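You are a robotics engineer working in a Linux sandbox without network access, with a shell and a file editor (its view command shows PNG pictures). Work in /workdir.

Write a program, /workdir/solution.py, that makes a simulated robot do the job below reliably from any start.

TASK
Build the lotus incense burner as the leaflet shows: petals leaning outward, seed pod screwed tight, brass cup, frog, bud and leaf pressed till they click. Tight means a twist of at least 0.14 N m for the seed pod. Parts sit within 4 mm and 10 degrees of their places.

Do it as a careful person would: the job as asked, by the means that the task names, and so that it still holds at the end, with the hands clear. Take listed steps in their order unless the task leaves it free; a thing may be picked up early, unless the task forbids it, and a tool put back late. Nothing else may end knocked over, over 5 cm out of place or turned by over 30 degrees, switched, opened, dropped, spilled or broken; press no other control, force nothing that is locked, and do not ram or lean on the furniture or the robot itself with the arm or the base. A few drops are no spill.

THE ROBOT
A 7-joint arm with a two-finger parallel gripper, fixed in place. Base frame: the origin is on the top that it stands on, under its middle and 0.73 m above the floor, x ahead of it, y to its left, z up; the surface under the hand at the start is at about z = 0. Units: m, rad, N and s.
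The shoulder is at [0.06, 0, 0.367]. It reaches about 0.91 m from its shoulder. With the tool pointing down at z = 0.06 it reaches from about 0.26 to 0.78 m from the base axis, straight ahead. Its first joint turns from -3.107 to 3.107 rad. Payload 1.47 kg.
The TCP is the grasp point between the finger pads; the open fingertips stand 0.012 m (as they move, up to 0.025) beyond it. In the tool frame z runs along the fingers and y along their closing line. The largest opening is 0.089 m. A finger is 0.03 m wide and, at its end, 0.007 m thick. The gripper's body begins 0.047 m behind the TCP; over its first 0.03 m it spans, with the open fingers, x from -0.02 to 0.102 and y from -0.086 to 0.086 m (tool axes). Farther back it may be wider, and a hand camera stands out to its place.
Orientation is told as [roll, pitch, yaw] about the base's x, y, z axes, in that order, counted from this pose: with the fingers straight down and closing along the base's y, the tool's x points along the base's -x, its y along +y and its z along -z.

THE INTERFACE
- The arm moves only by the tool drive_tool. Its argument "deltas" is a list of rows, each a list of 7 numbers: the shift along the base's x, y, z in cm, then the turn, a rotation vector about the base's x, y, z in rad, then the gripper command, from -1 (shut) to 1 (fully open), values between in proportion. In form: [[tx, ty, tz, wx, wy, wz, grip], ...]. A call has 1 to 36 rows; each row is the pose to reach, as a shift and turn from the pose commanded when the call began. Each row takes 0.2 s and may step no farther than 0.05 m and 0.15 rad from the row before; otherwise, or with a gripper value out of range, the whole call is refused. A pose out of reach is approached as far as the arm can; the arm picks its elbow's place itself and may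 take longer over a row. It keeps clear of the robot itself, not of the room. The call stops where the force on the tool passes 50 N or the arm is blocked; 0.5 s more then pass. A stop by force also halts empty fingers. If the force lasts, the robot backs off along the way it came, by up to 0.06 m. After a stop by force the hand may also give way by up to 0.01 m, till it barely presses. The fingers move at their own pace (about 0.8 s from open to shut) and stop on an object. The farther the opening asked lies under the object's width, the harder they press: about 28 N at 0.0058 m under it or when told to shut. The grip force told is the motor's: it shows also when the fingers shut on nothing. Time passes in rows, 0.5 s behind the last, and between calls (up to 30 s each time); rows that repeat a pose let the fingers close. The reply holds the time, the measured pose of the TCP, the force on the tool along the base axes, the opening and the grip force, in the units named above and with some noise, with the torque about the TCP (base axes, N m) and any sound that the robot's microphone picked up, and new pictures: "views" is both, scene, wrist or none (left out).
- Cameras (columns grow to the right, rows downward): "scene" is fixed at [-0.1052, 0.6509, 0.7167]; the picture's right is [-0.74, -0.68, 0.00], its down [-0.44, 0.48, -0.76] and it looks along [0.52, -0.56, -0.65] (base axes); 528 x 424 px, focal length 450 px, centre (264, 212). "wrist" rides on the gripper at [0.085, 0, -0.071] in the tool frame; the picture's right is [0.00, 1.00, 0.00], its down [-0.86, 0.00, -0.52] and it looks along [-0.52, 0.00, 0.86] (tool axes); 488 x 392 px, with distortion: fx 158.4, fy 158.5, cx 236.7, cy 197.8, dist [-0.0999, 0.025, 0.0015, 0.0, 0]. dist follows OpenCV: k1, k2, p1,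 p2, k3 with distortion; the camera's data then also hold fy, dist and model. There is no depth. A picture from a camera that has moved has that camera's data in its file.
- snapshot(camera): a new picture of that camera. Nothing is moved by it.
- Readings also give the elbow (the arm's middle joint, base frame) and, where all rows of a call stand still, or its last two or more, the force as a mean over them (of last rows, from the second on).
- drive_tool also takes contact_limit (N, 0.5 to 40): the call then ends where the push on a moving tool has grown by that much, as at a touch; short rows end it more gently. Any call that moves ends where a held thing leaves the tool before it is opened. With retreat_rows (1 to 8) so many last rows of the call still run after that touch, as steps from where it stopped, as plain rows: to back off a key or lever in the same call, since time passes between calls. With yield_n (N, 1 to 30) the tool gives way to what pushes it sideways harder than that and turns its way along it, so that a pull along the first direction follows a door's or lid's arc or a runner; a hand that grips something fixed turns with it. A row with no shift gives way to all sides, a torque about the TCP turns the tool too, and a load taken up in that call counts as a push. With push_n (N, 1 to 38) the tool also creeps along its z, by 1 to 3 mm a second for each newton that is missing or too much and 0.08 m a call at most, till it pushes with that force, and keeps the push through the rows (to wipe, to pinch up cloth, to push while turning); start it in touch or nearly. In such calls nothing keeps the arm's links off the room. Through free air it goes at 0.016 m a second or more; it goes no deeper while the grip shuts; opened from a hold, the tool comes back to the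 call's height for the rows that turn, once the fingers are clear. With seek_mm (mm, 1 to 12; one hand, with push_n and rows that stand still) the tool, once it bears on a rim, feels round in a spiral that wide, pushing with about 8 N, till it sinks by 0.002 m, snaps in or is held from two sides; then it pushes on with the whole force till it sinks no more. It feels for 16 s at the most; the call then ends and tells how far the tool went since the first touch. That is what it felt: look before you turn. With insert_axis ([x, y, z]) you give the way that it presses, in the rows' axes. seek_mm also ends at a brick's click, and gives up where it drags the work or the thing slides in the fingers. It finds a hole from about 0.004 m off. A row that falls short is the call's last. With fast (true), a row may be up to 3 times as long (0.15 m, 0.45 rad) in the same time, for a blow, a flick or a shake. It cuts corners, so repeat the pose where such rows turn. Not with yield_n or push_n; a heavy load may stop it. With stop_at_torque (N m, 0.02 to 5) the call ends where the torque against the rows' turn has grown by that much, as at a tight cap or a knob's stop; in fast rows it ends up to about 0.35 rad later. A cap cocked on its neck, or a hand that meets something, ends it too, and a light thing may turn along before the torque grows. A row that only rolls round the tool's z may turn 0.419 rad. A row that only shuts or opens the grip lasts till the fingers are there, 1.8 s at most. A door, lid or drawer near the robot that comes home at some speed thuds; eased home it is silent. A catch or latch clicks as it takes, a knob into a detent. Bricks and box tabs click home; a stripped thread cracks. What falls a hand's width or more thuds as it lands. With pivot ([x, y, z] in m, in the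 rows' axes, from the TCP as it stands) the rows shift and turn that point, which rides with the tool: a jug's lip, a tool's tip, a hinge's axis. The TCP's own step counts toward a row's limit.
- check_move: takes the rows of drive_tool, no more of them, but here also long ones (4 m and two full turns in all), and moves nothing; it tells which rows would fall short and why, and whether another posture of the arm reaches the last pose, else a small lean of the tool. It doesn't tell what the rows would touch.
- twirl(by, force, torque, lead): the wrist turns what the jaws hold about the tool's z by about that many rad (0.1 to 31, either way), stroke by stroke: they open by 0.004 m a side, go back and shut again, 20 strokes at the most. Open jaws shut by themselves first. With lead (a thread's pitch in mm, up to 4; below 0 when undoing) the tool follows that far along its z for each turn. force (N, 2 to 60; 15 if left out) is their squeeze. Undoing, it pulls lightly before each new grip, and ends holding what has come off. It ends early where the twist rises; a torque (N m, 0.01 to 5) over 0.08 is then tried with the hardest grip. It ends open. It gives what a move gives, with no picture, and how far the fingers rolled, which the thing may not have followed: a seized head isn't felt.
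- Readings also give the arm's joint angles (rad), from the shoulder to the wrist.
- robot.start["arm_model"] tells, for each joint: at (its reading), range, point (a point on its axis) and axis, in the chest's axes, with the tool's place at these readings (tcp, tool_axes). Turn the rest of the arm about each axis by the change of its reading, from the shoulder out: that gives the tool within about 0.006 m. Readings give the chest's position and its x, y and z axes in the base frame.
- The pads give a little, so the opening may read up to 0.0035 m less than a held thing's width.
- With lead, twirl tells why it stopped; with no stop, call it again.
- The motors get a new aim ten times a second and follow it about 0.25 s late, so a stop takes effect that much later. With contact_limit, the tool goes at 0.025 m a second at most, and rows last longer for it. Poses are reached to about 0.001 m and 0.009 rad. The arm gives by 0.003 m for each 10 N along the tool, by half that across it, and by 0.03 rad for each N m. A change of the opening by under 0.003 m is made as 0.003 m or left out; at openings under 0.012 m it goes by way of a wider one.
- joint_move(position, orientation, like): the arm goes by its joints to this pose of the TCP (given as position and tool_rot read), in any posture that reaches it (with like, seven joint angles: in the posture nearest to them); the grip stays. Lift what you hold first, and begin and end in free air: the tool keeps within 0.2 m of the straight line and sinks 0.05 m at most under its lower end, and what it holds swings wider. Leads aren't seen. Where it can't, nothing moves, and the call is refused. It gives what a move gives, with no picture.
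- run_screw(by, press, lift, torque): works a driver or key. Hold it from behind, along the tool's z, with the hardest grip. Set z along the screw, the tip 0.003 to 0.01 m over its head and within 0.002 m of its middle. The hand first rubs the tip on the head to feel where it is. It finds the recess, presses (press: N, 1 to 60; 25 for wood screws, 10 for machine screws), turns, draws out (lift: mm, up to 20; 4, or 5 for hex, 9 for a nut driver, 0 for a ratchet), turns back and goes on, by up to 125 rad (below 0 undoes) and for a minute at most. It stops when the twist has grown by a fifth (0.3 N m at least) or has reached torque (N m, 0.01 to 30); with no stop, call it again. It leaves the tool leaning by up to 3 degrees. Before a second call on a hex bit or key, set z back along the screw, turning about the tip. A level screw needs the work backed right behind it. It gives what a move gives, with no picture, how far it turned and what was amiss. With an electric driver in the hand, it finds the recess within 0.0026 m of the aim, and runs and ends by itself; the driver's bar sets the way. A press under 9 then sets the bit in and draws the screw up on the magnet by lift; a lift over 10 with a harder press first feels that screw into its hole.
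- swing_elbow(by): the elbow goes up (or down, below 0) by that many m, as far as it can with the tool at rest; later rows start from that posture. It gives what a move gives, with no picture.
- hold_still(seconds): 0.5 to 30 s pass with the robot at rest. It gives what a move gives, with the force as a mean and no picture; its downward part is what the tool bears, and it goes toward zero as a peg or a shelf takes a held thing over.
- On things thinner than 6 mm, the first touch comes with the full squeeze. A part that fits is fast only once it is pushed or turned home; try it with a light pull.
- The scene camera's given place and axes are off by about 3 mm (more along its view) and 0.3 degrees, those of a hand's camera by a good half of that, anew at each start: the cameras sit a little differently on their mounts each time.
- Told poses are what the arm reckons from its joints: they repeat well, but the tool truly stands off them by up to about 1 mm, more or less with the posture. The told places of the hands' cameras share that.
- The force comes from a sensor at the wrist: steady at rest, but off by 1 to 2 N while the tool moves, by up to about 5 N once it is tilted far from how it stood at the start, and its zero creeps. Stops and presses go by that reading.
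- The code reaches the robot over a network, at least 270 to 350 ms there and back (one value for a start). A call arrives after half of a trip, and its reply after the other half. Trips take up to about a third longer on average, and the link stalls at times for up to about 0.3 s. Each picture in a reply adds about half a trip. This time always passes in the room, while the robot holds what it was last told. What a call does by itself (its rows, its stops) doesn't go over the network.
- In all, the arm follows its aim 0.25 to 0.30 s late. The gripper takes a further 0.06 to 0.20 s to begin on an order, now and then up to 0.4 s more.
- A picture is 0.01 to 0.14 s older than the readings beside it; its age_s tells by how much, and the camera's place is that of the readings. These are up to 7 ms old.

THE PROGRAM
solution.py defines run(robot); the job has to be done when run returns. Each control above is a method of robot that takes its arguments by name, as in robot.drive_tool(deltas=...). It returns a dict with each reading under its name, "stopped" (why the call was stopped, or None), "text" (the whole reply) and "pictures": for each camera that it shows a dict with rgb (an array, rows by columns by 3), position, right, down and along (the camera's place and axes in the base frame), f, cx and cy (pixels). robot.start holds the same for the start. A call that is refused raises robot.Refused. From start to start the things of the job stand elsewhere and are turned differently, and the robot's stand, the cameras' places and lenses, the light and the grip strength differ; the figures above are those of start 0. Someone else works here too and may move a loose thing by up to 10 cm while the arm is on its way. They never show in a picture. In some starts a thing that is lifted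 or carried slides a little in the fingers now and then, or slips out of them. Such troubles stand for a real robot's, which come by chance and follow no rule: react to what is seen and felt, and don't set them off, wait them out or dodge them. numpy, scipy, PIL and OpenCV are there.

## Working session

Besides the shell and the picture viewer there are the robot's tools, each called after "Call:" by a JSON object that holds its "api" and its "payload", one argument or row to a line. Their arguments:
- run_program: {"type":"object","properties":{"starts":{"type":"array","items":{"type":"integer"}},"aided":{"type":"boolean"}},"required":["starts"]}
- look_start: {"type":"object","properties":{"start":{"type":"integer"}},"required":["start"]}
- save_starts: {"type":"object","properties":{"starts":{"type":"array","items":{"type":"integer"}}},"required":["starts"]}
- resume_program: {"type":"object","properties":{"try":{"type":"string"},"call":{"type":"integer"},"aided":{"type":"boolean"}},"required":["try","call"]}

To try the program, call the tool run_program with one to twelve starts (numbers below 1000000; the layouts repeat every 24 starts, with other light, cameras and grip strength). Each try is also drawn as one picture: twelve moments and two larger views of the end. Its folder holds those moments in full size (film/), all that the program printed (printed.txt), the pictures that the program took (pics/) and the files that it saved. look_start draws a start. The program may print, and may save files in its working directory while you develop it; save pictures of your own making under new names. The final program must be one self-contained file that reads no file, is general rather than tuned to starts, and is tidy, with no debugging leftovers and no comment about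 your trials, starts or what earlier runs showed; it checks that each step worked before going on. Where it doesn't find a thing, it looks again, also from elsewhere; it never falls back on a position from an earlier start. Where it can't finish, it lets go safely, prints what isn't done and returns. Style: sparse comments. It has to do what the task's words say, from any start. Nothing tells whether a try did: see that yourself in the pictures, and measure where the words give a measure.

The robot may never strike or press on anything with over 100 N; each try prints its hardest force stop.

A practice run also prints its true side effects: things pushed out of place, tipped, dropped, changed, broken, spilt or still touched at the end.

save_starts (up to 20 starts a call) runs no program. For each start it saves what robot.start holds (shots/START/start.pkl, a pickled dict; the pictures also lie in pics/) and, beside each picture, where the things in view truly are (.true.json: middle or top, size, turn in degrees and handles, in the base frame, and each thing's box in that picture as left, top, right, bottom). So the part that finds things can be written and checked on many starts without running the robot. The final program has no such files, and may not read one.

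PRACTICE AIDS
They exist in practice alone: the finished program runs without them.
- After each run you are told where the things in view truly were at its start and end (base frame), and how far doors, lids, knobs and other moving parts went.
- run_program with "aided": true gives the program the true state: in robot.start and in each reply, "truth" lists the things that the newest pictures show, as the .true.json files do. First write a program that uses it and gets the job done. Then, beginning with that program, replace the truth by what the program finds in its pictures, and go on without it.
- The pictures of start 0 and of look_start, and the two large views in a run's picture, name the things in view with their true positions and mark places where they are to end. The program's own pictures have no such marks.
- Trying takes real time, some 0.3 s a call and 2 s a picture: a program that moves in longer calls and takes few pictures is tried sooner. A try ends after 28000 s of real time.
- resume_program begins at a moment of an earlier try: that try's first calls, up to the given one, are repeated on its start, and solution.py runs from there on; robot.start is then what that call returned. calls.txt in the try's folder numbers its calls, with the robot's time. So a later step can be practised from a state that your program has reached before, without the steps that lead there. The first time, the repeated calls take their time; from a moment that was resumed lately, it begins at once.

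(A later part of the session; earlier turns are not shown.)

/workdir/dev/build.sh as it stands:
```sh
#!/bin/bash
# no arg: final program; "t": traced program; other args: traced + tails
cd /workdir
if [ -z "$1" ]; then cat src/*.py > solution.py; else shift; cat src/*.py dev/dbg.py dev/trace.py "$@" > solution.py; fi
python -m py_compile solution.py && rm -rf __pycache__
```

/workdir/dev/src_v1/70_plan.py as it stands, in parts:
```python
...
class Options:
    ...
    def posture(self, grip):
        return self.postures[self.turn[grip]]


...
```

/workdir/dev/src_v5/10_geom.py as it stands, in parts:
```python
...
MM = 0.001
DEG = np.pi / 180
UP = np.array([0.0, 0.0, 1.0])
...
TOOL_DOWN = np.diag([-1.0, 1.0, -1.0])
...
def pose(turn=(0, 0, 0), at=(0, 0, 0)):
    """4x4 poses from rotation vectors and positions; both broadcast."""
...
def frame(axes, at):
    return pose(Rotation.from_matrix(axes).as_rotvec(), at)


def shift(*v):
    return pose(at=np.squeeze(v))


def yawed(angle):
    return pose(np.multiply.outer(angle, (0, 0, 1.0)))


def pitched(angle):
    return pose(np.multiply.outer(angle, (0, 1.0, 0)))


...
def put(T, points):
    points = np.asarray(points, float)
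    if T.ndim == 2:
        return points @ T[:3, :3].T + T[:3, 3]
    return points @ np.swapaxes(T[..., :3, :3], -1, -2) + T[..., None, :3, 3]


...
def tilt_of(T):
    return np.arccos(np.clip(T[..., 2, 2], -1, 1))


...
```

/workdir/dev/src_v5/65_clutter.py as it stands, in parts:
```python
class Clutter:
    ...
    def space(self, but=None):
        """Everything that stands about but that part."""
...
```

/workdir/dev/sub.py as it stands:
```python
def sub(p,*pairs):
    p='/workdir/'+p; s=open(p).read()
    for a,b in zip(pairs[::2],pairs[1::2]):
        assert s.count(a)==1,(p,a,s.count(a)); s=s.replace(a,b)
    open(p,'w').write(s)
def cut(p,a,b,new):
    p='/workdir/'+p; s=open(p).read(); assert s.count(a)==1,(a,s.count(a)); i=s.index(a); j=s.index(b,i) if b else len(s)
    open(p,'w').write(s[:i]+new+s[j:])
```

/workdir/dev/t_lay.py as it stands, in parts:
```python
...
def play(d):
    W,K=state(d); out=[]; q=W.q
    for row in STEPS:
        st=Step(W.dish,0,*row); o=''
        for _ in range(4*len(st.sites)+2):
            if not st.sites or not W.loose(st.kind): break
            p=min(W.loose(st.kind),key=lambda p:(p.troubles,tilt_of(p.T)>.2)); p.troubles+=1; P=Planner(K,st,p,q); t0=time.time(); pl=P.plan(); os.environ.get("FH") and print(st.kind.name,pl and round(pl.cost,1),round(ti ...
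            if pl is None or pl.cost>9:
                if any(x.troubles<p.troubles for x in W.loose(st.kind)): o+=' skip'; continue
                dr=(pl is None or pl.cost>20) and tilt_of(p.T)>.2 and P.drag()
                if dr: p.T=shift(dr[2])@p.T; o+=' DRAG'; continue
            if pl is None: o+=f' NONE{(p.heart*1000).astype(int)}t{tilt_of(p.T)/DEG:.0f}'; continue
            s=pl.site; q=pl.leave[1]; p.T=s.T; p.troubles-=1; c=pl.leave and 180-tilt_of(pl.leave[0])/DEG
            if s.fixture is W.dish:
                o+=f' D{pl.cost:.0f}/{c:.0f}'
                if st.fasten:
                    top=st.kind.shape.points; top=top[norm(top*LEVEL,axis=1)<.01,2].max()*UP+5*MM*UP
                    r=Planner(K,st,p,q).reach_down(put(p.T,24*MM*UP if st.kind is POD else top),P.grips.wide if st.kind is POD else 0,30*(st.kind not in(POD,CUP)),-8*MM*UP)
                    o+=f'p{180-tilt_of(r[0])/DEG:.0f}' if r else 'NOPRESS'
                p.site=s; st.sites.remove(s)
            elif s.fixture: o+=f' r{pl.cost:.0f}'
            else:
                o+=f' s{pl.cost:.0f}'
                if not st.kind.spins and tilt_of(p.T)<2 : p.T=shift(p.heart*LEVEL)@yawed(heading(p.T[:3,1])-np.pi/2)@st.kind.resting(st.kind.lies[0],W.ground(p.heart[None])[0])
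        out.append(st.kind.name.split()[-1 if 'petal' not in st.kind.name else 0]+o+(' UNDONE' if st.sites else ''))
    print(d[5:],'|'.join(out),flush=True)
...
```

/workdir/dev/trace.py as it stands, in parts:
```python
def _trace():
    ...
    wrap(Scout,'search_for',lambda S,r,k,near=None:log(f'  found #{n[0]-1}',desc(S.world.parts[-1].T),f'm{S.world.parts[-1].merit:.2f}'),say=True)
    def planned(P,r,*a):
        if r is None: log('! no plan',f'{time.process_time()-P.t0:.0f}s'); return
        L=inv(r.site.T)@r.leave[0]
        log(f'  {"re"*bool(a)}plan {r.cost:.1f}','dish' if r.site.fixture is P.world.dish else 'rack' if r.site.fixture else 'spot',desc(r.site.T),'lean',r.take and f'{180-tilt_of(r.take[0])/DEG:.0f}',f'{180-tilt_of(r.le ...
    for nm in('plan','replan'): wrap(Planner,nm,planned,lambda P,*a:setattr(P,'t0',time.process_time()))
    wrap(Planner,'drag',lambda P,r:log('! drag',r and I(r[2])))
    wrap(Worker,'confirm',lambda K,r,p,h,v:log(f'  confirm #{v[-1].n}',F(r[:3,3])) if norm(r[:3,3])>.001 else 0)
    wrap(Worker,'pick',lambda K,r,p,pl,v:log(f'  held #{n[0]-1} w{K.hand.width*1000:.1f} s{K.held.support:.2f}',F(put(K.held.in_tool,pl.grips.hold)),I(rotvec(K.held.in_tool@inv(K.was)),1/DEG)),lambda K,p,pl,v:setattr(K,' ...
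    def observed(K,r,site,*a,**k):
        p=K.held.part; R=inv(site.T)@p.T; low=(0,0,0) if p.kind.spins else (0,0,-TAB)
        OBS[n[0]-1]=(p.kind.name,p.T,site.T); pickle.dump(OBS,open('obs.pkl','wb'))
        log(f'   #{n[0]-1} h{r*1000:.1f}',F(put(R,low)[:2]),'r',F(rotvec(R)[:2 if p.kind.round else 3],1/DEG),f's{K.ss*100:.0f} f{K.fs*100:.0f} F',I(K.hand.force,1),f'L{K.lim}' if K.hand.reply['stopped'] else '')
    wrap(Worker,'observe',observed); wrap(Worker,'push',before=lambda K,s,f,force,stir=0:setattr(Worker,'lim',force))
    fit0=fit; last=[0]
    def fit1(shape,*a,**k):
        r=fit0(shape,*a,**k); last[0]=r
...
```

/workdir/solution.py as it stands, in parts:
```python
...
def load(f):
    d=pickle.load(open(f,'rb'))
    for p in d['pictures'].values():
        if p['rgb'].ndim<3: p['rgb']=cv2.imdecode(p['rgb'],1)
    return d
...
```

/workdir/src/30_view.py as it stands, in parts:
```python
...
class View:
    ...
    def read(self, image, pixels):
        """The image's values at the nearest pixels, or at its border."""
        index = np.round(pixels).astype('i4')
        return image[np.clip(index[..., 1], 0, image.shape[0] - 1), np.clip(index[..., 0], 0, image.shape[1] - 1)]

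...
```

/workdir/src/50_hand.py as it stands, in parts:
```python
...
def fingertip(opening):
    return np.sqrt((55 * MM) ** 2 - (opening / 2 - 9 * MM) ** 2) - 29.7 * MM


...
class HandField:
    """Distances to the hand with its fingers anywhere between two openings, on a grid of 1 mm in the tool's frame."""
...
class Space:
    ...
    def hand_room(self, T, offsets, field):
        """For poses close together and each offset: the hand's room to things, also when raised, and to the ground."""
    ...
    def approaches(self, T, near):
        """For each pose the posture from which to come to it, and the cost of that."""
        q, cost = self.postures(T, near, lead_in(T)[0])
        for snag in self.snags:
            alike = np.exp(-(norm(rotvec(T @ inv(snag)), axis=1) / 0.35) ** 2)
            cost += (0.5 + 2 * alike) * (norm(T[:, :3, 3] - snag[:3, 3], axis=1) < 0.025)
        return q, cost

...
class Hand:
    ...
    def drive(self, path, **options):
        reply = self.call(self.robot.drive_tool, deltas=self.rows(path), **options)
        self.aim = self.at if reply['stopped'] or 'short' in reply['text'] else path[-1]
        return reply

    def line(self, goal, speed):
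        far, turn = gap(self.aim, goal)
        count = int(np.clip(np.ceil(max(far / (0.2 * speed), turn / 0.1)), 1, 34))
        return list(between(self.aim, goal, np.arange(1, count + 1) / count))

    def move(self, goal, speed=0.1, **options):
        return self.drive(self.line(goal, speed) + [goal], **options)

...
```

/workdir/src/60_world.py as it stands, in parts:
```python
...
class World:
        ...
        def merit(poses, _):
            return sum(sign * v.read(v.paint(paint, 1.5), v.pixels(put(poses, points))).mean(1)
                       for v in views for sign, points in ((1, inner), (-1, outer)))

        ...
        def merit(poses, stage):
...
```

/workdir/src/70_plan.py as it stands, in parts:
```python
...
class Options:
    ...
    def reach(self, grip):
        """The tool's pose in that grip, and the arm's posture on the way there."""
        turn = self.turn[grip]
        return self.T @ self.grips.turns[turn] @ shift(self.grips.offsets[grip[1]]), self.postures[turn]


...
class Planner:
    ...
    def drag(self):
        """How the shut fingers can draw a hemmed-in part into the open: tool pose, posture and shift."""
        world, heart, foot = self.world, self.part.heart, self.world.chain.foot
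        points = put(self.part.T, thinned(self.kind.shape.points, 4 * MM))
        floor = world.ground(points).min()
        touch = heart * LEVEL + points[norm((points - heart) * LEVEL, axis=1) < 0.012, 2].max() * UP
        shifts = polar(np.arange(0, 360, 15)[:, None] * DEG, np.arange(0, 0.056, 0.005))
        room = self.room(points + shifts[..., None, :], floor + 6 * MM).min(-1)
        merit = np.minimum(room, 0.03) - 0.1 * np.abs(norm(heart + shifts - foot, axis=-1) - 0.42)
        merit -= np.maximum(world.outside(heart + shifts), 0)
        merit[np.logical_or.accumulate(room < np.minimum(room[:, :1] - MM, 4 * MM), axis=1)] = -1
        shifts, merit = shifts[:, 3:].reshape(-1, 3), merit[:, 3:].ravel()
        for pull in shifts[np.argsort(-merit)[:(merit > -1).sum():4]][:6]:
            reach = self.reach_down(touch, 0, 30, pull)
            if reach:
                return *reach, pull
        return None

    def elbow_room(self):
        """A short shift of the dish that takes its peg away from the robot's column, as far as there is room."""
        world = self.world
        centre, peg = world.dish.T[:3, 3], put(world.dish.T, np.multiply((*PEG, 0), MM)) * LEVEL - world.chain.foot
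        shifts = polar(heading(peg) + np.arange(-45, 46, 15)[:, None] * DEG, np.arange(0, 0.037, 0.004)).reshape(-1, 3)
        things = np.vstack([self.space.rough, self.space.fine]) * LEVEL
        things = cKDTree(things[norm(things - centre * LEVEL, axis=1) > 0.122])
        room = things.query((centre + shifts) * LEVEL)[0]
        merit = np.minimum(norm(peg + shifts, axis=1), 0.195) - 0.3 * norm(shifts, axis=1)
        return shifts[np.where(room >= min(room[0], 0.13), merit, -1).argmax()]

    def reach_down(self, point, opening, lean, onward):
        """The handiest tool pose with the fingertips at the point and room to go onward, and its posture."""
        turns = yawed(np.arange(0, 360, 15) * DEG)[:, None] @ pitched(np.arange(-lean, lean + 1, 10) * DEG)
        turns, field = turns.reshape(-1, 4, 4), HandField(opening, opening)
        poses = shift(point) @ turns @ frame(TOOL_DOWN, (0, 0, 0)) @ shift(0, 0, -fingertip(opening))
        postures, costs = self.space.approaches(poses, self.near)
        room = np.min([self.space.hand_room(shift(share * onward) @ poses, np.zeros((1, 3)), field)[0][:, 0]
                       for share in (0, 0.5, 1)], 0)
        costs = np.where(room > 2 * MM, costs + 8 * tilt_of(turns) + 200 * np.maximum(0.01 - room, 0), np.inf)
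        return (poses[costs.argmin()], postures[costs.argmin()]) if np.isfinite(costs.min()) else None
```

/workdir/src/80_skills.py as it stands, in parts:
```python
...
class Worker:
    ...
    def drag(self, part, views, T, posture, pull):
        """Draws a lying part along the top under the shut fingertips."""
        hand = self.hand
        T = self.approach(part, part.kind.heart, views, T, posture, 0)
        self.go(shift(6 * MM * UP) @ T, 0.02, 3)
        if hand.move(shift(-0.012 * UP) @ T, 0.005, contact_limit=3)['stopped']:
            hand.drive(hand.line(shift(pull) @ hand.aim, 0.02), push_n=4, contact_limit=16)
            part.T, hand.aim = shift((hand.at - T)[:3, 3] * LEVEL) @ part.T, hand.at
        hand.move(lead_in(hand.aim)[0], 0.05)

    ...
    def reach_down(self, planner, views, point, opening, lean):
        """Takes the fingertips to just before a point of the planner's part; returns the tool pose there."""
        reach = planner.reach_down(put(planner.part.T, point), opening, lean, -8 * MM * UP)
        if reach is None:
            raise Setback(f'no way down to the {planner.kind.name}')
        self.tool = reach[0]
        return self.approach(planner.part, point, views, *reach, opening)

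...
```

```bash
cd /workdir; cp -r src dev/src_v6; export OMP_NUM_THREADS=1; python - <<'E'
exec(open('dev/sub.py').read())
cut('src/70_plan.py',"        shifts, merit = shifts[:, 3:].reshape(-1, 3)","    def elbow_room",'''        shifts, merit, pulls = shifts[:, 3:].reshape(-1, 3), merit[:, 3:].ravel(), []
        for pull in shifts[np.argsort(-merit)[:(merit > -1).sum()]]:
            if all(norm(pull - other) > 0.013 for other in pulls):
                pulls.append(pull)
        return self.reach_down(touch, 0, 50, pulls, 0.013)

''')
cut('src/70_plan.py',"    def reach_down",None,'''    def reach_down(self, point, opening, lean, onwards, edge=0.0):
        """The handiest tool pose with the fingertips, or their lower edge, at the point, and its posture.

        With them comes the first of the onward shifts for which the hand has room.
        """
        turns = yawed(np.arange(0, 360, 15) * DEG)[:, None] @ pitched(np.arange(-lean, lean + 1, 10) * DEG)
        turns, field = turns.reshape(-1, 4, 4), HandField(opening, opening)
        poses = shift(point) @ turns @ frame(TOOL_DOWN, (0, 0, 0))
        poses = poses @ pose(at=np.outer(np.sign(poses[:, 2, 0].round(3)), (edge, 0, 0)) - fingertip(opening) * UP)
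        postures, costs = self.space.approaches(poses, self.near)
        costs += 8 * tilt_of(turns)
        for onward in onwards:
            i, room = np.flatnonzero(np.isfinite(costs)), np.full(len(poses), np.inf)
            for share in (0, 1, 0.5):
                if len(i):
                    rooms = self.space.hand_room(shift(share * onward) @ poses[i], np.zeros((1, 3)), field)
                    room[i] = np.minimum(room[i], np.minimum(rooms[0], rooms[1] + 2 * MM)[:, 0])
                    i = i[room[i] > 2 * MM]
                    if share == 0:
                        costs[np.setdiff1d(np.arange(len(costs)), i)] = np.inf
            if len(i):
                best = i[np.argmin(costs[i] + 200 * np.maximum(0.01 - room[i], 0))]
                return poses[best], postures[best], onward
        return None

''')
sub('src/80_skills.py',"planner.reach_down(put(planner.part.T, point), opening, lean, -8 * MM * UP)","planner.reach_down(put(planner.part.T, point), opening, lean, [-8 * MM * UP])",
"views, *reach, opening)","views, *reach[:2], opening)",
'''        if hand.move(shift(-0.012 * UP) @ T, 0.005, contact_limit=3)['stopped']:
            hand.drive(hand.line(shift(pull) @ hand.aim, 0.02), push_n=4, contact_limit=16)
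''','''        push = float(np.clip(4 + hand.force[2], 1, 9))
        if hand.move(shift(-0.012 * UP) @ T, 0.005, contact_limit=3)['stopped']:
            hand.drive(hand.line(shift(pull) @ hand.aim, 0.02), push_n=push, insert_axis=[0, 0, -1], contact_limit=16)
''')
sub('dev/trace.py','K.held.support','K.ss')
sub('dev/t_lay.py',',-8*MM*UP)',',[-8*MM*UP])')
E
ls runs/025_start50/end.state; time python dev/why.py 025/50 end -59 -541;  O=b python dev/why.py 025/52 end 619 581; O=c python dev/why.py 025/52 end 415 -196
```

```text
runs/025_start50/end.state
pink petal [ -42.62 -560.87    7.04] 69.33538568650803 129.78964840559297 from axis 0.5545367210457162 -102.41972015143625
turns 44 floor 0 room 0 arm 0 min inf leans []
turns 30 floor 2 room 0 arm 0 min inf leans []
plan None 0.03132295608520508
drag (array([-0.01,  0.01,  0.  ]), np.float64(0.0))
white petal [597.68 563.75  10.18] 51.32901110938264 37.963764153188734 from axis 0.8070236985441063 46.07041044661988
turns 50 floor 38 room 6 arm 0 min inf leans [ 3.  9. 15. 21.]
turns 24 floor 0 room 0 arm 0 min inf leans []
plan None 0.14864039421081543
drag (array([-0.04, -0.04,  0.  ]), np.float64(50.0))
bud [375.75 -39.31   2.94] 1.4303197388708866 130.2158989606042 from axis 0.3378937297936018 -7.23890831694029
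turns 396 floor 390 room 381 arm 22 min 0.4 leans [ 1.  6.  7.  8.  9. 14. 15. 16. 21. 22. 23. 24.]
turns 216 floor 154 room 145 arm 9 min 0.8 leans [36. 37. 38. 39. 44. 45. 46. 51. 52. 53. 54. 59.]
plan (np.float64(0.4), True, False, array([0. , 0. , 0.1])) 0.5372059345245361
drag (array([0.06, 0.  , 0.  ]), np.float64(0.0))
real	0m4.105s
user	0m3.750s
sys	0m0.203s
```

```bash
cd /workdir; grep -n "insert_axis" src/*.py; grep -n "K.ss" dev/trace.py | head -2 | cut -c1-80; dev/build.sh t; wc -l solution.py; python - <<'E'
import json,glob
for f in glob.glob('/workdir/shots/4/*scene*.true.json')+glob.glob('/workdir/shots/4/pics/*scene*.true.json'):
    t=json.load(open(f)); t=t if isinstance(t,list) else t.get('things',t)
    for x in t:
        if 'white' in x['name']: print(x['name'],x.get('centre'),x.get('tilt'))
E
df -h /workdir | tail -1; du -sh runs
```

```text
src/80_skills.py:88:            hand.drive(hand.line(shift(pull) @ hand.aim, 0.02), push_n=push, insert_axis=[0, 0, -1], contact_limit=16)
39:    wrap(Worker,'pick',lambda K,r,p,pl,v:log(f'  held #{n[0]-1} w{K.hand.widt
43:        log(f'   #{n[0]-1} h{r*1000:.1f}',F(put(R,low)[:2]),'r',F(rotvec(R)[:
2304 solution.py
large white petal [0.263, 0.668, 0.021] 29
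large white petal [0.615, 0.58, 0.006] 52
large white petal [0.246, 0.471, 0.037] 2
large white petal [0.197, 0.642, 0.025] 23
large white petal [0.093, 0.402, 0.006] 52
/dev/vda        252G  4.5G   77G   6% /
3.1G	runs
```

Call:
{"api": "run_program", "payload": {
  "starts": [72,73,74,75,76,77]
}}

```text
start 72: the program ran to its end; ended at 2687 s after 1207 calls; force stops 0; side effects: none; picture: runs/030_start72/film.png
truly, at the start (base frame, m): lotus leaf dish middle [0.285, 0.035, 0.028], turned -92.0 degrees; small pink petal middle [0.374, -0.119, 0.022], turned -92.0 degrees; small pink petal middle [0.584, -0.316, 0.005], turned -101.0 degrees; small pink petal middle [0.37, -0.376, 0.005], turned 119.0 degrees; small pink petal middle [0.308, -0.201, 0.039], turned 0.0 degrees; small pink petal middle [0.439, -0.228, 0.005], turned -142.0 degrees; large white petal middle [0.238, 0.396, 0.024], turned -74.0 degrees; large white petal middle [0.158, 0.318, 0.006], turned 6.0 degrees; large white petal middle [0.549, 0.294, 0.006], turned 15.0 degrees; large white petal middle [0.321, 0.332, 0.037], turned 0.0 degrees; large white petal middle [0.525, 0.394, 0.006], turned 175.0 degrees; incense cone middle [0.528, -0.327, 0.017], turned -54.0 degrees; seed pod middle [0.378, -0.175, 0.041], turned 90.0 degrees; lotus bud middle [0.378, -0.288, 0.066], turned -90.0 degrees; lotus leaf middle [0.406, 0.329, 0.026], turned 152.0 degrees; burner frog middle [0.383, 0.24, 0.036], turned -90.0 degrees
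truly, at the end (base frame, m): lotus leaf dish middle [0.287, 0.031, 0.028], turned -90.0 degrees; small pink petal middle [0.278, -0.003, 0.061], turned -108.0 degrees; small pink petal middle [0.317, 0.052, 0.06], turned 36.0 degrees; small pink petal middle [0.251, 0.032, 0.06], turned 180.0 degrees; small pink petal middle [0.276, 0.066, 0.06], turned 107.0 degrees; small pink petal middle [0.316, 0.01, 0.06], turned -36.0 degrees; large white petal middle [0.308, -0.057, 0.021], turned -121.0 degrees; large white petal middle [0.315, -0.064, 0.017], turned -141.0 degrees; large white petal middle [0.235, 0.07, 0.044], turned 144.0 degrees; large white petal middle [0.226, -0.014, 0.022], turned -152.0 degrees; large white petal middle [0.308, 0.093, 0.044], turned 72.0 degrees; seed pod middle [0.287, 0.031, 0.062], turned 136.0 degrees; brass incense cup middle [0.287, 0.031, 0.086], turned 97.0 degrees; lotus leaf middle [0.405, 0.328, 0.026], turned -174.0 degrees; burner frog middle [0.382, 0.24, 0.036], turned -90.0 degrees; petal rack middle [0.303, -0.235, 0.01], turned -90.0 degrees
Not done: the white petal and the steps after it.

start 73: the program ran to its end; ended at 3247 s after 1305 calls; force stops 0; side effects: none; picture: runs/030_start73/film.png
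truly, at the start (base frame, m): lotus leaf dish middle [0.305, -0.109, 0.028], turned -131.0 degrees; small pink petal middle [0.086, -0.18, 0.039], turned -45.0 degrees; small pink petal middle [0.254, -0.269, 0.005], turned -52.0 degrees; small pink petal middle [0.186, -0.429, 0.005], turned -131.0 degrees; small pink petal middle [0.128, -0.423, 0.005], turned 75.0 degrees; large white petal middle [0.401, 0.286, 0.006], turned -156.0 degrees; large white petal middle [0.339, 0.27, 0.006], turned 107.0 degrees; large white petal middle [0.17, 0.183, 0.006], turned 58.0 degrees; large white petal middle [0.556, -0.042, 0.006], turned -34.0 degrees; large white petal middle [0.662, -0.069, 0.006], turned -16.0 degrees; incense cone middle [0.201, -0.36, 0.017], turned -137.0 degrees; seed pod middle [0.179, -0.285, 0.041], turned 45.0 degrees; brass incense cup middle [0.251, -0.299, 0.01], turned 49.0 degrees; lotus bud middle [0.099, -0.365, 0.066], turned -135.0 degrees; lotus leaf middle [0.564, 0.093, 0.05], turned -135.0 degrees; burner frog middle [0.476, 0.005, 0.036], turned -135.0 degrees
truly, at the end (base frame, m): lotus leaf dish middle [0.305, -0.109, 0.028], turned -131.0 degrees; small pink petal middle [0.313, -0.144, 0.06], turned -77.0 degrees; small pink petal middle [0.341, -0.112, 0.06], turned -5.0 degrees; small pink petal middle [0.274, -0.127, 0.06], turned -149.0 degrees; small pink petal middle [0.319, -0.075, 0.06], turned 67.0 degrees; small pink petal middle [0.278, -0.085, 0.06], turned 139.0 degrees; large white petal middle [0.354, -0.151, 0.044], turned -41.0 degrees; large white petal middle [0.24, -0.104, 0.044], turned 175.0 degrees; large white petal middle [0.28, -0.168, 0.044], turned -113.0 degrees; large white petal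 middle [0.361, -0.075, 0.044], turned 31.0 degrees; large white petal middle [0.29, -0.046, 0.044], turned 103.0 degrees; incense cone middle [0.201, -0.36, 0.017], turned -137.0 degrees; seed pod middle [0.305, -0.109, 0.062], turned 93.0 degrees; brass incense cup middle [0.305, -0.109, 0.086], turned 146.0 degrees; lotus bud middle [0.096, -0.362, 0.065], turned -137.0 degrees; lotus leaf middle [0.564, 0.093, 0.05], turned -135.0 degrees
Not done: the frog and the steps after it.

start 74: the program ran to its end; ended at 2404 s after 1072 calls; force stops 0; side effects: none; picture: runs/030_start74/film.png
truly, at the start (base frame, m): lotus leaf dish middle [0.213, -0.242, 0.028], turned -135.0 degrees; small pink petal middle [-0.181, -0.258, 0.005], turned 134.0 degrees; small pink petal middle [0.202, -0.451, 0.005], turned -19.0 degrees; small pink petal middle [0.071, -0.582, 0.005], turned -73.0 degrees; small pink petal middle [0.202, -0.58, 0.005], turned -38.0 degrees; small pink petal middle [-0.056, -0.546, 0.005], turned 131.0 degrees; large white petal middle [0.186, 0.083, 0.006], turned 48.0 degrees; large white petal middle [0.311, 0.173, 0.006], turned -98.0 degrees; large white petal middle [0.201, -0.005, 0.006], turned 176.0 degrees; large white petal middle [0.502, -0.173, 0.006], turned -178.0 degrees; large white petal middle [0.374, -0.08, 0.037], turned -45.0 degrees; incense cone middle [0.269, -0.388, 0.017], turned -58.0 degrees; seed pod middle [0.094, -0.43, 0.041], turned 45.0 degrees; brass incense cup middle [0.155, -0.53, 0.01], turned -6.0 degrees; lotus bud middle [0.014, -0.51, 0.066], turned -135.0 degrees; lotus leaf middle [0.639, -0.139, 0.015], turned -64.0 degrees
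truly, at the end (base frame, m): lotus leaf dish middle [0.213, -0.24, 0.028], turned -136.0 degrees; small pink petal middle [0.23, -0.208, 0.06], turned 62.0 degrees; small pink petal middle [0.216, -0.276, 0.061], turned -82.0 degrees; small pink petal middle [0.188, -0.214, 0.06], turned 134.0 degrees; small pink petal middle [0.18, -0.256, 0.06], turned -154.0 degrees; small pink petal middle [0.248, -0.246, 0.06], turned -10.0 degrees; large white petal middle [0.271, -0.212, 0.044], turned 26.0 degrees; large white petal middle [0.204, -0.175, 0.044], turned 98.0 degrees; large white petal middle [0.257, -0.287, 0.044], turned -46.0 degrees; large white petal middle [0.149, -0.228, 0.044], turned 170.0 degrees; large white petal middle [0.182, -0.297, 0.044], turned -118.0 degrees; incense cone middle [0.212, -0.24, 0.105], turned -42.0 degrees; seed pod middle [0.213, -0.24, 0.062], turned 125.0 degrees; brass incense cup middle [0.213, -0.24, 0.086], turned 48.0 degrees; lotus bud middle [0.225, -0.333, 0.072], turned -111.0 degrees; lotus leaf middle [0.305, -0.257, 0.056], turned -80.0 degrees

start 75: the program ran to its end; ended at 5296 s after 2025 calls; force stops 0; side effects: none; picture: runs/030_start75/film.png
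truly, at the start (base frame, m): lotus leaf dish middle [0.265, 0.067, 0.028], turned -88.0 degrees; small pink petal middle [0.188, -0.117, 0.039], turned 0.0 degrees; small pink petal middle [0.5, -0.153, 0.005], turned 34.0 degrees; small pink petal middle [0.421, -0.137, 0.005], turned -13.0 degrees; small pink petal middle [0.385, -0.25, 0.014], turned -171.0 degrees; large white petal middle [0.092, 0.362, 0.006], turned 108.0 degrees; large white petal middle [0.236, 0.444, 0.024], turned -93.0 degrees; large white petal middle [0.291, 0.24, 0.024], turned 109.0 degrees; large white petal middle [0.05, 0.448, 0.006], turned 79.0 degrees; large white petal middle [0.479, 0.411, 0.006], turned 161.0 degrees; incense cone middle [0.499, -0.271, 0.017], turned -110.0 degrees; seed pod middle [0.328, -0.125, 0.041], turned 90.0 degrees; brass incense cup middle [0.339, -0.379, 0.01], turned 132.0 degrees; lotus bud middle [0.328, -0.238, 0.066], turned -90.0 degrees; lotus leaf middle [0.348, 0.416, 0.05], turned -86.0 degrees; burner frog middle [0.356, 0.292, 0.036], turned -86.0 degrees
truly, at the end (base frame, m): lotus leaf dish middle [0.266, 0.067, 0.028], turned -88.0 degrees; small pink petal middle [0.253, 0.101, 0.06], turned 110.0 degrees; small pink petal middle [0.294, 0.09, 0.06], turned 38.0 degrees; small pink petal middle [0.23, 0.066, 0.06], turned -178.0 degrees; small pink petal middle [0.256, 0.033, 0.06], turned -106.0 degrees; small pink petal middle [0.296, 0.048, 0.06], turned -34.0 degrees; large white petal middle [0.33, 0.071, 0.044], turned 2.0 degrees; large white petal middle [0.215, 0.027, 0.044], turned -142.0 degrees; large white petal middle [0.288, 0.006, 0.044], turned -70.0 degrees; large white petal middle [0.212, 0.104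, 0.044], turned 146.0 degrees; large white petal middle [0.283, 0.13, 0.044], turned 74.0 degrees; incense cone middle [0.499, -0.271, 0.017], turned -110.0 degrees; seed pod middle [0.266, 0.067, 0.062], turned 143.0 degrees; brass incense cup middle [0.266, 0.067, 0.086], turned 152.0 degrees; lotus bud middle [0.327, -0.242, 0.065], turned -94.0 degrees; lotus leaf middle [0.343, 0.42, 0.05], turned -85.0 degrees
Not done: the frog and the steps after it.

start 76: the program ran to its end; ended at 2946 s after 1310 calls; force stops 0; side effects: none; picture: runs/030_start76/film.png
truly, at the start (base frame, m): lotus leaf dish middle [0.292, 0.275, 0.028], turned -85.0 degrees; small pink petal middle [0.238, 0.083, 0.039], turned 0.0 degrees; small pink petal middle [0.541, -0.092, 0.005], turned -139.0 degrees; small pink petal middle [0.415, -0.191, 0.005], turned -77.0 degrees; small pink petal middle [0.465, 0.128, 0.005], turned -4.0 degrees; small pink petal middle [0.419, 0.008, 0.018], turned -145.0 degrees; large white petal middle [0.263, 0.668, 0.021], turned -87.0 degrees; large white petal middle [0.615, 0.58, 0.006], turned 38.0 degrees; large white petal middle [0.246, 0.471, 0.037], turned 0.0 degrees; large white petal middle [0.197, 0.642, 0.025], turned 1.0 degrees; large white petal middle [0.093, 0.402, 0.006], turned -105.0 degrees; incense cone middle [0.457, 0.303, 0.017], turned -66.0 degrees; seed pod middle [0.378, 0.075, 0.041], turned 90.0 degrees; brass incense cup middle [0.476, -0.092, 0.01], turned 60.0 degrees; lotus bud middle [0.378, -0.038, 0.066], turned -90.0 degrees; lotus leaf middle [0.493, 0.467, 0.016], turned -25.0 degrees
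truly, at the end (base frame, m): lotus leaf dish middle [0.292, 0.274, 0.028], turned -84.0 degrees; small pink petal middle [0.277, 0.307, 0.06], turned 114.0 degrees; small pink petal middle [0.284, 0.239, 0.06], turned -102.0 degrees; small pink petal middle [0.323, 0.255, 0.06], turned -30.0 degrees; small pink petal middle [0.256, 0.27, 0.06], turned -174.0 degrees; small pink petal middle [0.319, 0.298, 0.06], turned 42.0 degrees; large white petal middle [0.356, 0.28, 0.044], turned 6.0 degrees; large white petal middle [0.318, 0.215, 0.044], turned -66.0 degrees; large white petal middle [0.244, 0.23, 0.044], turned -138.0 degrees; large white petal middle [0.305, 0.337, 0.044], turned 78.0 degrees; large white petal middle [0.236, 0.307, 0.044], turned 150.0 degrees; incense cone middle [0.292, 0.274, 0.105], turned -107.0 degrees; seed pod middle [0.292, 0.274, 0.062], turned 115.0 degrees; brass incense cup middle [0.292, 0.274, 0.086], turned 153.0 degrees; lotus bud middle [0.373, 0.227, 0.072], turned -61.0 degrees; lotus leaf middle [0.362, 0.336, 0.056], turned -99.0 degrees

start 77: the program ran to its end; ended at 3752 s after 1678 calls; force stops 0; side effects: none; picture: runs/030_start77/film.png
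truly, at the start (base frame, m): lotus leaf dish middle [0.319, 0.181, 0.028], turned -90.0 degrees; small pink petal middle [0.339, -0.247, 0.005], turned -17.0 degrees; small pink petal middle [0.45, -0.123, 0.005], turned -120.0 degrees; small pink petal middle [0.16, -0.215, 0.005], turned 78.0 degrees; small pink petal middle [0.17, -0.134, 0.005], turned 62.0 degrees; small pink petal middle [0.471, -0.157, 0.005], turned -154.0 degrees; large white petal middle [0.241, 0.56, 0.023], turned -83.0 degrees; large white petal middle [0.246, 0.445, 0.037], turned 0.0 degrees; large white petal middle [0.295, 0.338, 0.024], turned 100.0 degrees; large white petal middle [0.119, 0.462, 0.006], turned -46.0 degrees; large white petal middle [0.152, 0.317, 0.006], turned -3.0 degrees; incense cone middle [0.473, 0.11, 0.017], turned -137.0 degrees; seed pod middle [0.378, -0.025, 0.041], turned 90.0 degrees; brass incense cup middle [0.459, 0.001, 0.01], turned 54.0 degrees; lotus bud middle [0.378, -0.138, 0.066], turned -90.0 degrees; lotus leaf middle [0.583, 0.463, 0.015], turned 62.0 degrees
truly, at the end (base frame, m): lotus leaf dish middle [0.319, 0.181, 0.028], turned -90.0 degrees; small pink petal middle [0.308, 0.147, 0.06], turned -108.0 degrees; small pink petal middle [0.349, 0.16, 0.06], turned -36.0 degrees; small pink petal middle [0.349, 0.202, 0.06], turned 36.0 degrees; small pink petal middle [0.309, 0.216, 0.06], turned 108.0 degrees; small pink petal middle [0.283, 0.181, 0.06], turned 180.0 degrees; large white petal middle [0.34, 0.12, 0.044], turned -72.0 degrees; large white petal middle [0.267, 0.143, 0.044], turned -144.0 degrees; large white petal middle [0.267, 0.219, 0.044], turned 144.0 degrees; large white petal middle [0.384, 0.181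, 0.044], turned 0.0 degrees; large white petal middle [0.34, 0.243, 0.044], turned 72.0 degrees; incense cone middle [0.473, 0.147, 0.006], turned -56.0 degrees; seed pod middle [0.319, 0.181, 0.062], turned 124.0 degrees; brass incense cup middle [0.319, 0.181, 0.086], turned 70.0 degrees; lotus bud middle [0.395, 0.126, 0.072], turned -69.0 degrees; lotus leaf middle [0.396, 0.236, 0.056], turned 7.0 degrees
Not done: the incense cone and the steps after it.
```

```bash
cd /workdir; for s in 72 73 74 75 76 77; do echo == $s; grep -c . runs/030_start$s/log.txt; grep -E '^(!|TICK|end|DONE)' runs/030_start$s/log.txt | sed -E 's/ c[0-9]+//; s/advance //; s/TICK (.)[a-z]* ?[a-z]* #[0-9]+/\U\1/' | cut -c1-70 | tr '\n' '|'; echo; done
```

```text
== 72
530
S t256|B t343|P t398|P t515|P t691|P t821|P t933|! #201 the white petal does not go in|! #250 the grip is out of reach|! #301 forgot white petal 249,10,27 t0 y-146|! #301 the white petal is not where it was|W t1601|! no plan 1s|! #394 the place is out of reach|W t1922|! no plan 1s|! drag 39,-39,0|! #405 the white petal has moved|! no plan 0s|! no plan 1s|! no plan 1s|! drag 28,-48,0|! no plan 0s|! no plan 0s|! no plan 0s|! drag 30,-18,0|! no plan 0s|! no plan 0s|! no plan 0s|! drag 28,-28,0|! no plan 0s|! no plan 0s|! no plan 0s|! drag 14,-53,0|! no plan 1s|! no plan 1s|! no plan 0s|! drag 5,-19,0|! no plan 1s|! no plan 1s|! #461 the grip is out of reach|! no plan 0s|! no plan 0s|! #469 the grip is out of reach|! no plan 0s|! no plan 0s|! #480 the white petal has moved|! no plan 0s|! no plan 0s|! no plan 0s|! drag 6,-24,0|! no plan 0s|! no plan 0s|! no plan 0s|! drag 5,-19,0|! #500 the arm fell short|! no plan 0s|! no plan 0s|! no plan 0s|! drag 5,-19,0|end 2687.1 cpu 301 mem 359|
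== 73
338
S t271|B t358|P t538|P t592|P t715|P t854|P t1052|W t1180|W t1314|! no plan 0s|! #234 no free way for the arm|W t1403|! no plan 0s|! drag 53,14,0|! #254 the hand met something|W t1577|W t1692|! #306 the dish or rack is not where it was|! #307 the robot refuses (it found no way there; nothing moved)|! #308 the robot refuses (it found no way there; nothing moved)|! #309 the robot refuses (it found no way there; nothing moved)|! #322 the dish or rack is not where it was|! #335 the dish or rack is not where it was|! #339 the dish or rack is not where it was|! #340 no free way for the arm|! #341 no free way for the arm|! #342 no free way for the arm|! #352 the robot refuses (it found no way there; nothing moved)|! #353 the robot refuses (it found no way there; nothing moved)|end 3246.6 cpu 1232 mem 369|
== 74
331
S t259|B t346|P t471|P t593|! no plan 0s|P t783|! no plan 0s|! drag -12,22,0|! no plan 0s|! no plan 0s|! drag -15,26,0|! no plan 0s|! no plan 0s|! drag -48,27,0|P t1130|! no plan 0s|! drag -0,-15,0|P t1342|! #229 the robot refuses (it found no way there; nothing moved)|W t1414|! #251 the robot refuses (it found no way there; nothing moved)|W t1577|W t1654|W t1779|W t1851|! #315 the dish or rack is not where it was|! #325 the robot refuses (it found no way there; nothing moved)|! #326 the robot refuses (it found no way there; nothing moved)|F t2147|B t2232|L t2331|I t2404|DONE|end 2403.6 cpu 211 mem 359|
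== 75
620
S t248|B t340|P t412|! #67 the fingers closed to 22 mm, not on the pink petal|! #76 the pink petal slipped out|! #141 the pink petal does not go in|! #178 the pink petal slipped out|! no plan 0s|P t1030|! no plan 0s|! drag -8,-29,0|! #218 forgot pink petal 288,-24,14 t112 y-16|! #218 the pink petal is not where it was|! no plan 0s|! drag -8,-29,0|! #240 the pink petal slipped out|P t1460|! #283 the pink petal has moved|! #292 the pink petal has moved|P t1942|! #359 no free way for the arm|! #360 no free way for the arm|P t2122|! #386 no free way for the arm|! #410 the robot refuses (it found no way there; nothing moved)|W t2397|! #441 the robot refuses (it found no way there; nothing moved)|! #442 the robot refuses (it found no way there; nothing moved)|! #443 the robot refuses (it found no way there; nothing moved)|! #444 the robot refuses (it found no way there; nothing moved)|! #445 no free way for the arm|! #446 the robot refuses (it found no way there; nothing moved)|! #465 the white petal slid in the fingers|W t2759|W t2890|! #522 the white petal slid in the fingers|! #523 the arm was stopped on its way|W t3090|! #552 the white petal has moved|! #557 the white petal has moved|! #562 the white petal has moved|! #567 the white petal has moved|W t3501|! #611 the dish or rack is not where it was|! #621 the robot refuses (it found no way there; nothing moved)|! #622 the robot refuses (it found no way there; nothing moved)|! #623 the robot refuses (it found no way there; nothing moved)|! #624 the robot refuses (it found no way there; nothing moved)|! #625 the robot refuses (it found no way there; nothing moved)|! #626 the robot refuses (it found no way there; nothing moved)|end 5295.6 cpu 1915 mem 354|
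== 76
450
S t245|B t329|P t383|P t569|! no plan 0s|P t725|! no plan 0s|! drag 53,-14,0|! #168 the pink petal does not go in|! #171 the hand met something|! #183 the hand met something|P t1182|P t1444|W t1498|W t1611|! no plan 0s|W t1735|! #340 no free way for the arm|W t1867|! no plan 0s|! drag -39,-39,0|! no plan 0s|! drag -48,27,0|W t2047|! #400 the dish or rack is not where it was|! #413 the dish or rack is not where it was|! #425 the dish or rack is not where it was|! #428 the dish or rack is not where it was|! #432 the dish or rack is not where it was|! #445 the dish or rack is not where it was|! #449 the dish or rack is not where it was|! #453 the dish or rack is not where it was|F t2525|B t2611|! #515 forgot leaf 356,328,16 t8 y-176|! #515 the leaf is not where it was|L t2896|I t2946|DONE|end 2945.9 cpu 408 mem 394|
== 77
489
S t242|B t328|P t521|P t651|! no plan 0s|P t849|! no plan 0s|P t1074|! no plan 0s|! drag -14,-53,0|P t1324|W t1388|! #230 the white petal slid in the fingers|W t1525|W t1596|W t1719|W t1785|! #307 the dish or rack is not where it was|! #320 the dish or rack is not where it was|! #324 the dish or rack is not where it was|! #328 the dish or rack is not where it was|! #332 the dish or rack is not where it was|! #345 the dish or rack is not where it was|F t2138|! #363 the hand met something|! #374 the hand met something|! #378 the hand met something|! #382 the hand met something|! #387 the bud has moved|! #391 the hand met something|! #395 the hand met something|! #399 the hand met something|! #403 the hand met something|! #407 the hand met something|! #411 the hand met something|! #415 the hand met something|! #419 the hand met something|! #435 the hand met something|! #437 the hand met something|! #439 the hand met something|! #443 the dish or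 rack is not where it was|! #445 the hand met something|! #454 forgot bud 396,126,5 t0 y-2|! #454 the bud is not where it was|! #458 the hand met something|B t2942|L t3098|! #512 the hand met something|! #515 the incense cone has moved|! #517 forgot incense cone 472,110,0 t0 y66|! #517 the incense cone is not where it was|! #520 the incense cone has moved|! #524 the incense cone has moved|! #526 forgot incense cone 473,110,0 t1 y99|! #526 the incense cone is not where it was|! #529 the incense cone has moved|! #532 the incense cone has moved|! #536 the incense cone has moved|! #538 forgot incense cone 472,110,0 t0 y-19|! #538 the incense cone is not where it was|! no plan 0s|! drag None|! #540 no grip on the incense cone|! no plan 0s|! drag None|! #542 no grip on the incense cone|! #544 forgot incense cone 525,41,27 t19 y-110|! #544 the incense cone is not where it was|! #547 the incense cone has moved|! #549 forgot incense cone 472,110,0 t0 y-104|! #549 the incense cone is not where it was|! no plan 0s|! drag None|! #551 no grip on the incense cone|! no plan 0s|! drag None|! #553 no grip on the incense cone|! no plan 0s|! drag None|! #555 no grip on the incense cone|! no plan 0s|! drag None|! #557 no grip on the incense cone|! no plan 0s|! drag None|! #559 no grip on the incense cone|! #561 forgot incense cone 525,39,30 t15 y-165|! #561 the incense cone is not where it was|! #565 the hand met something|! #568 the incense cone has moved|! #571 the incense cone has moved|! #573 forgot incense cone 472,110,1 t3 y-76|! #573 the incense cone is not where it was|! #593 forgot incense cone 249,614,6 t90 y31|! #593 the incense cone is not where it was|! #614 the incense cone has moved|! #616 forgot incense cone 473,110,0 t2 y-147|! #616 the incense cone is not where it was|end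 3752.2 cpu 528 mem 363|
```

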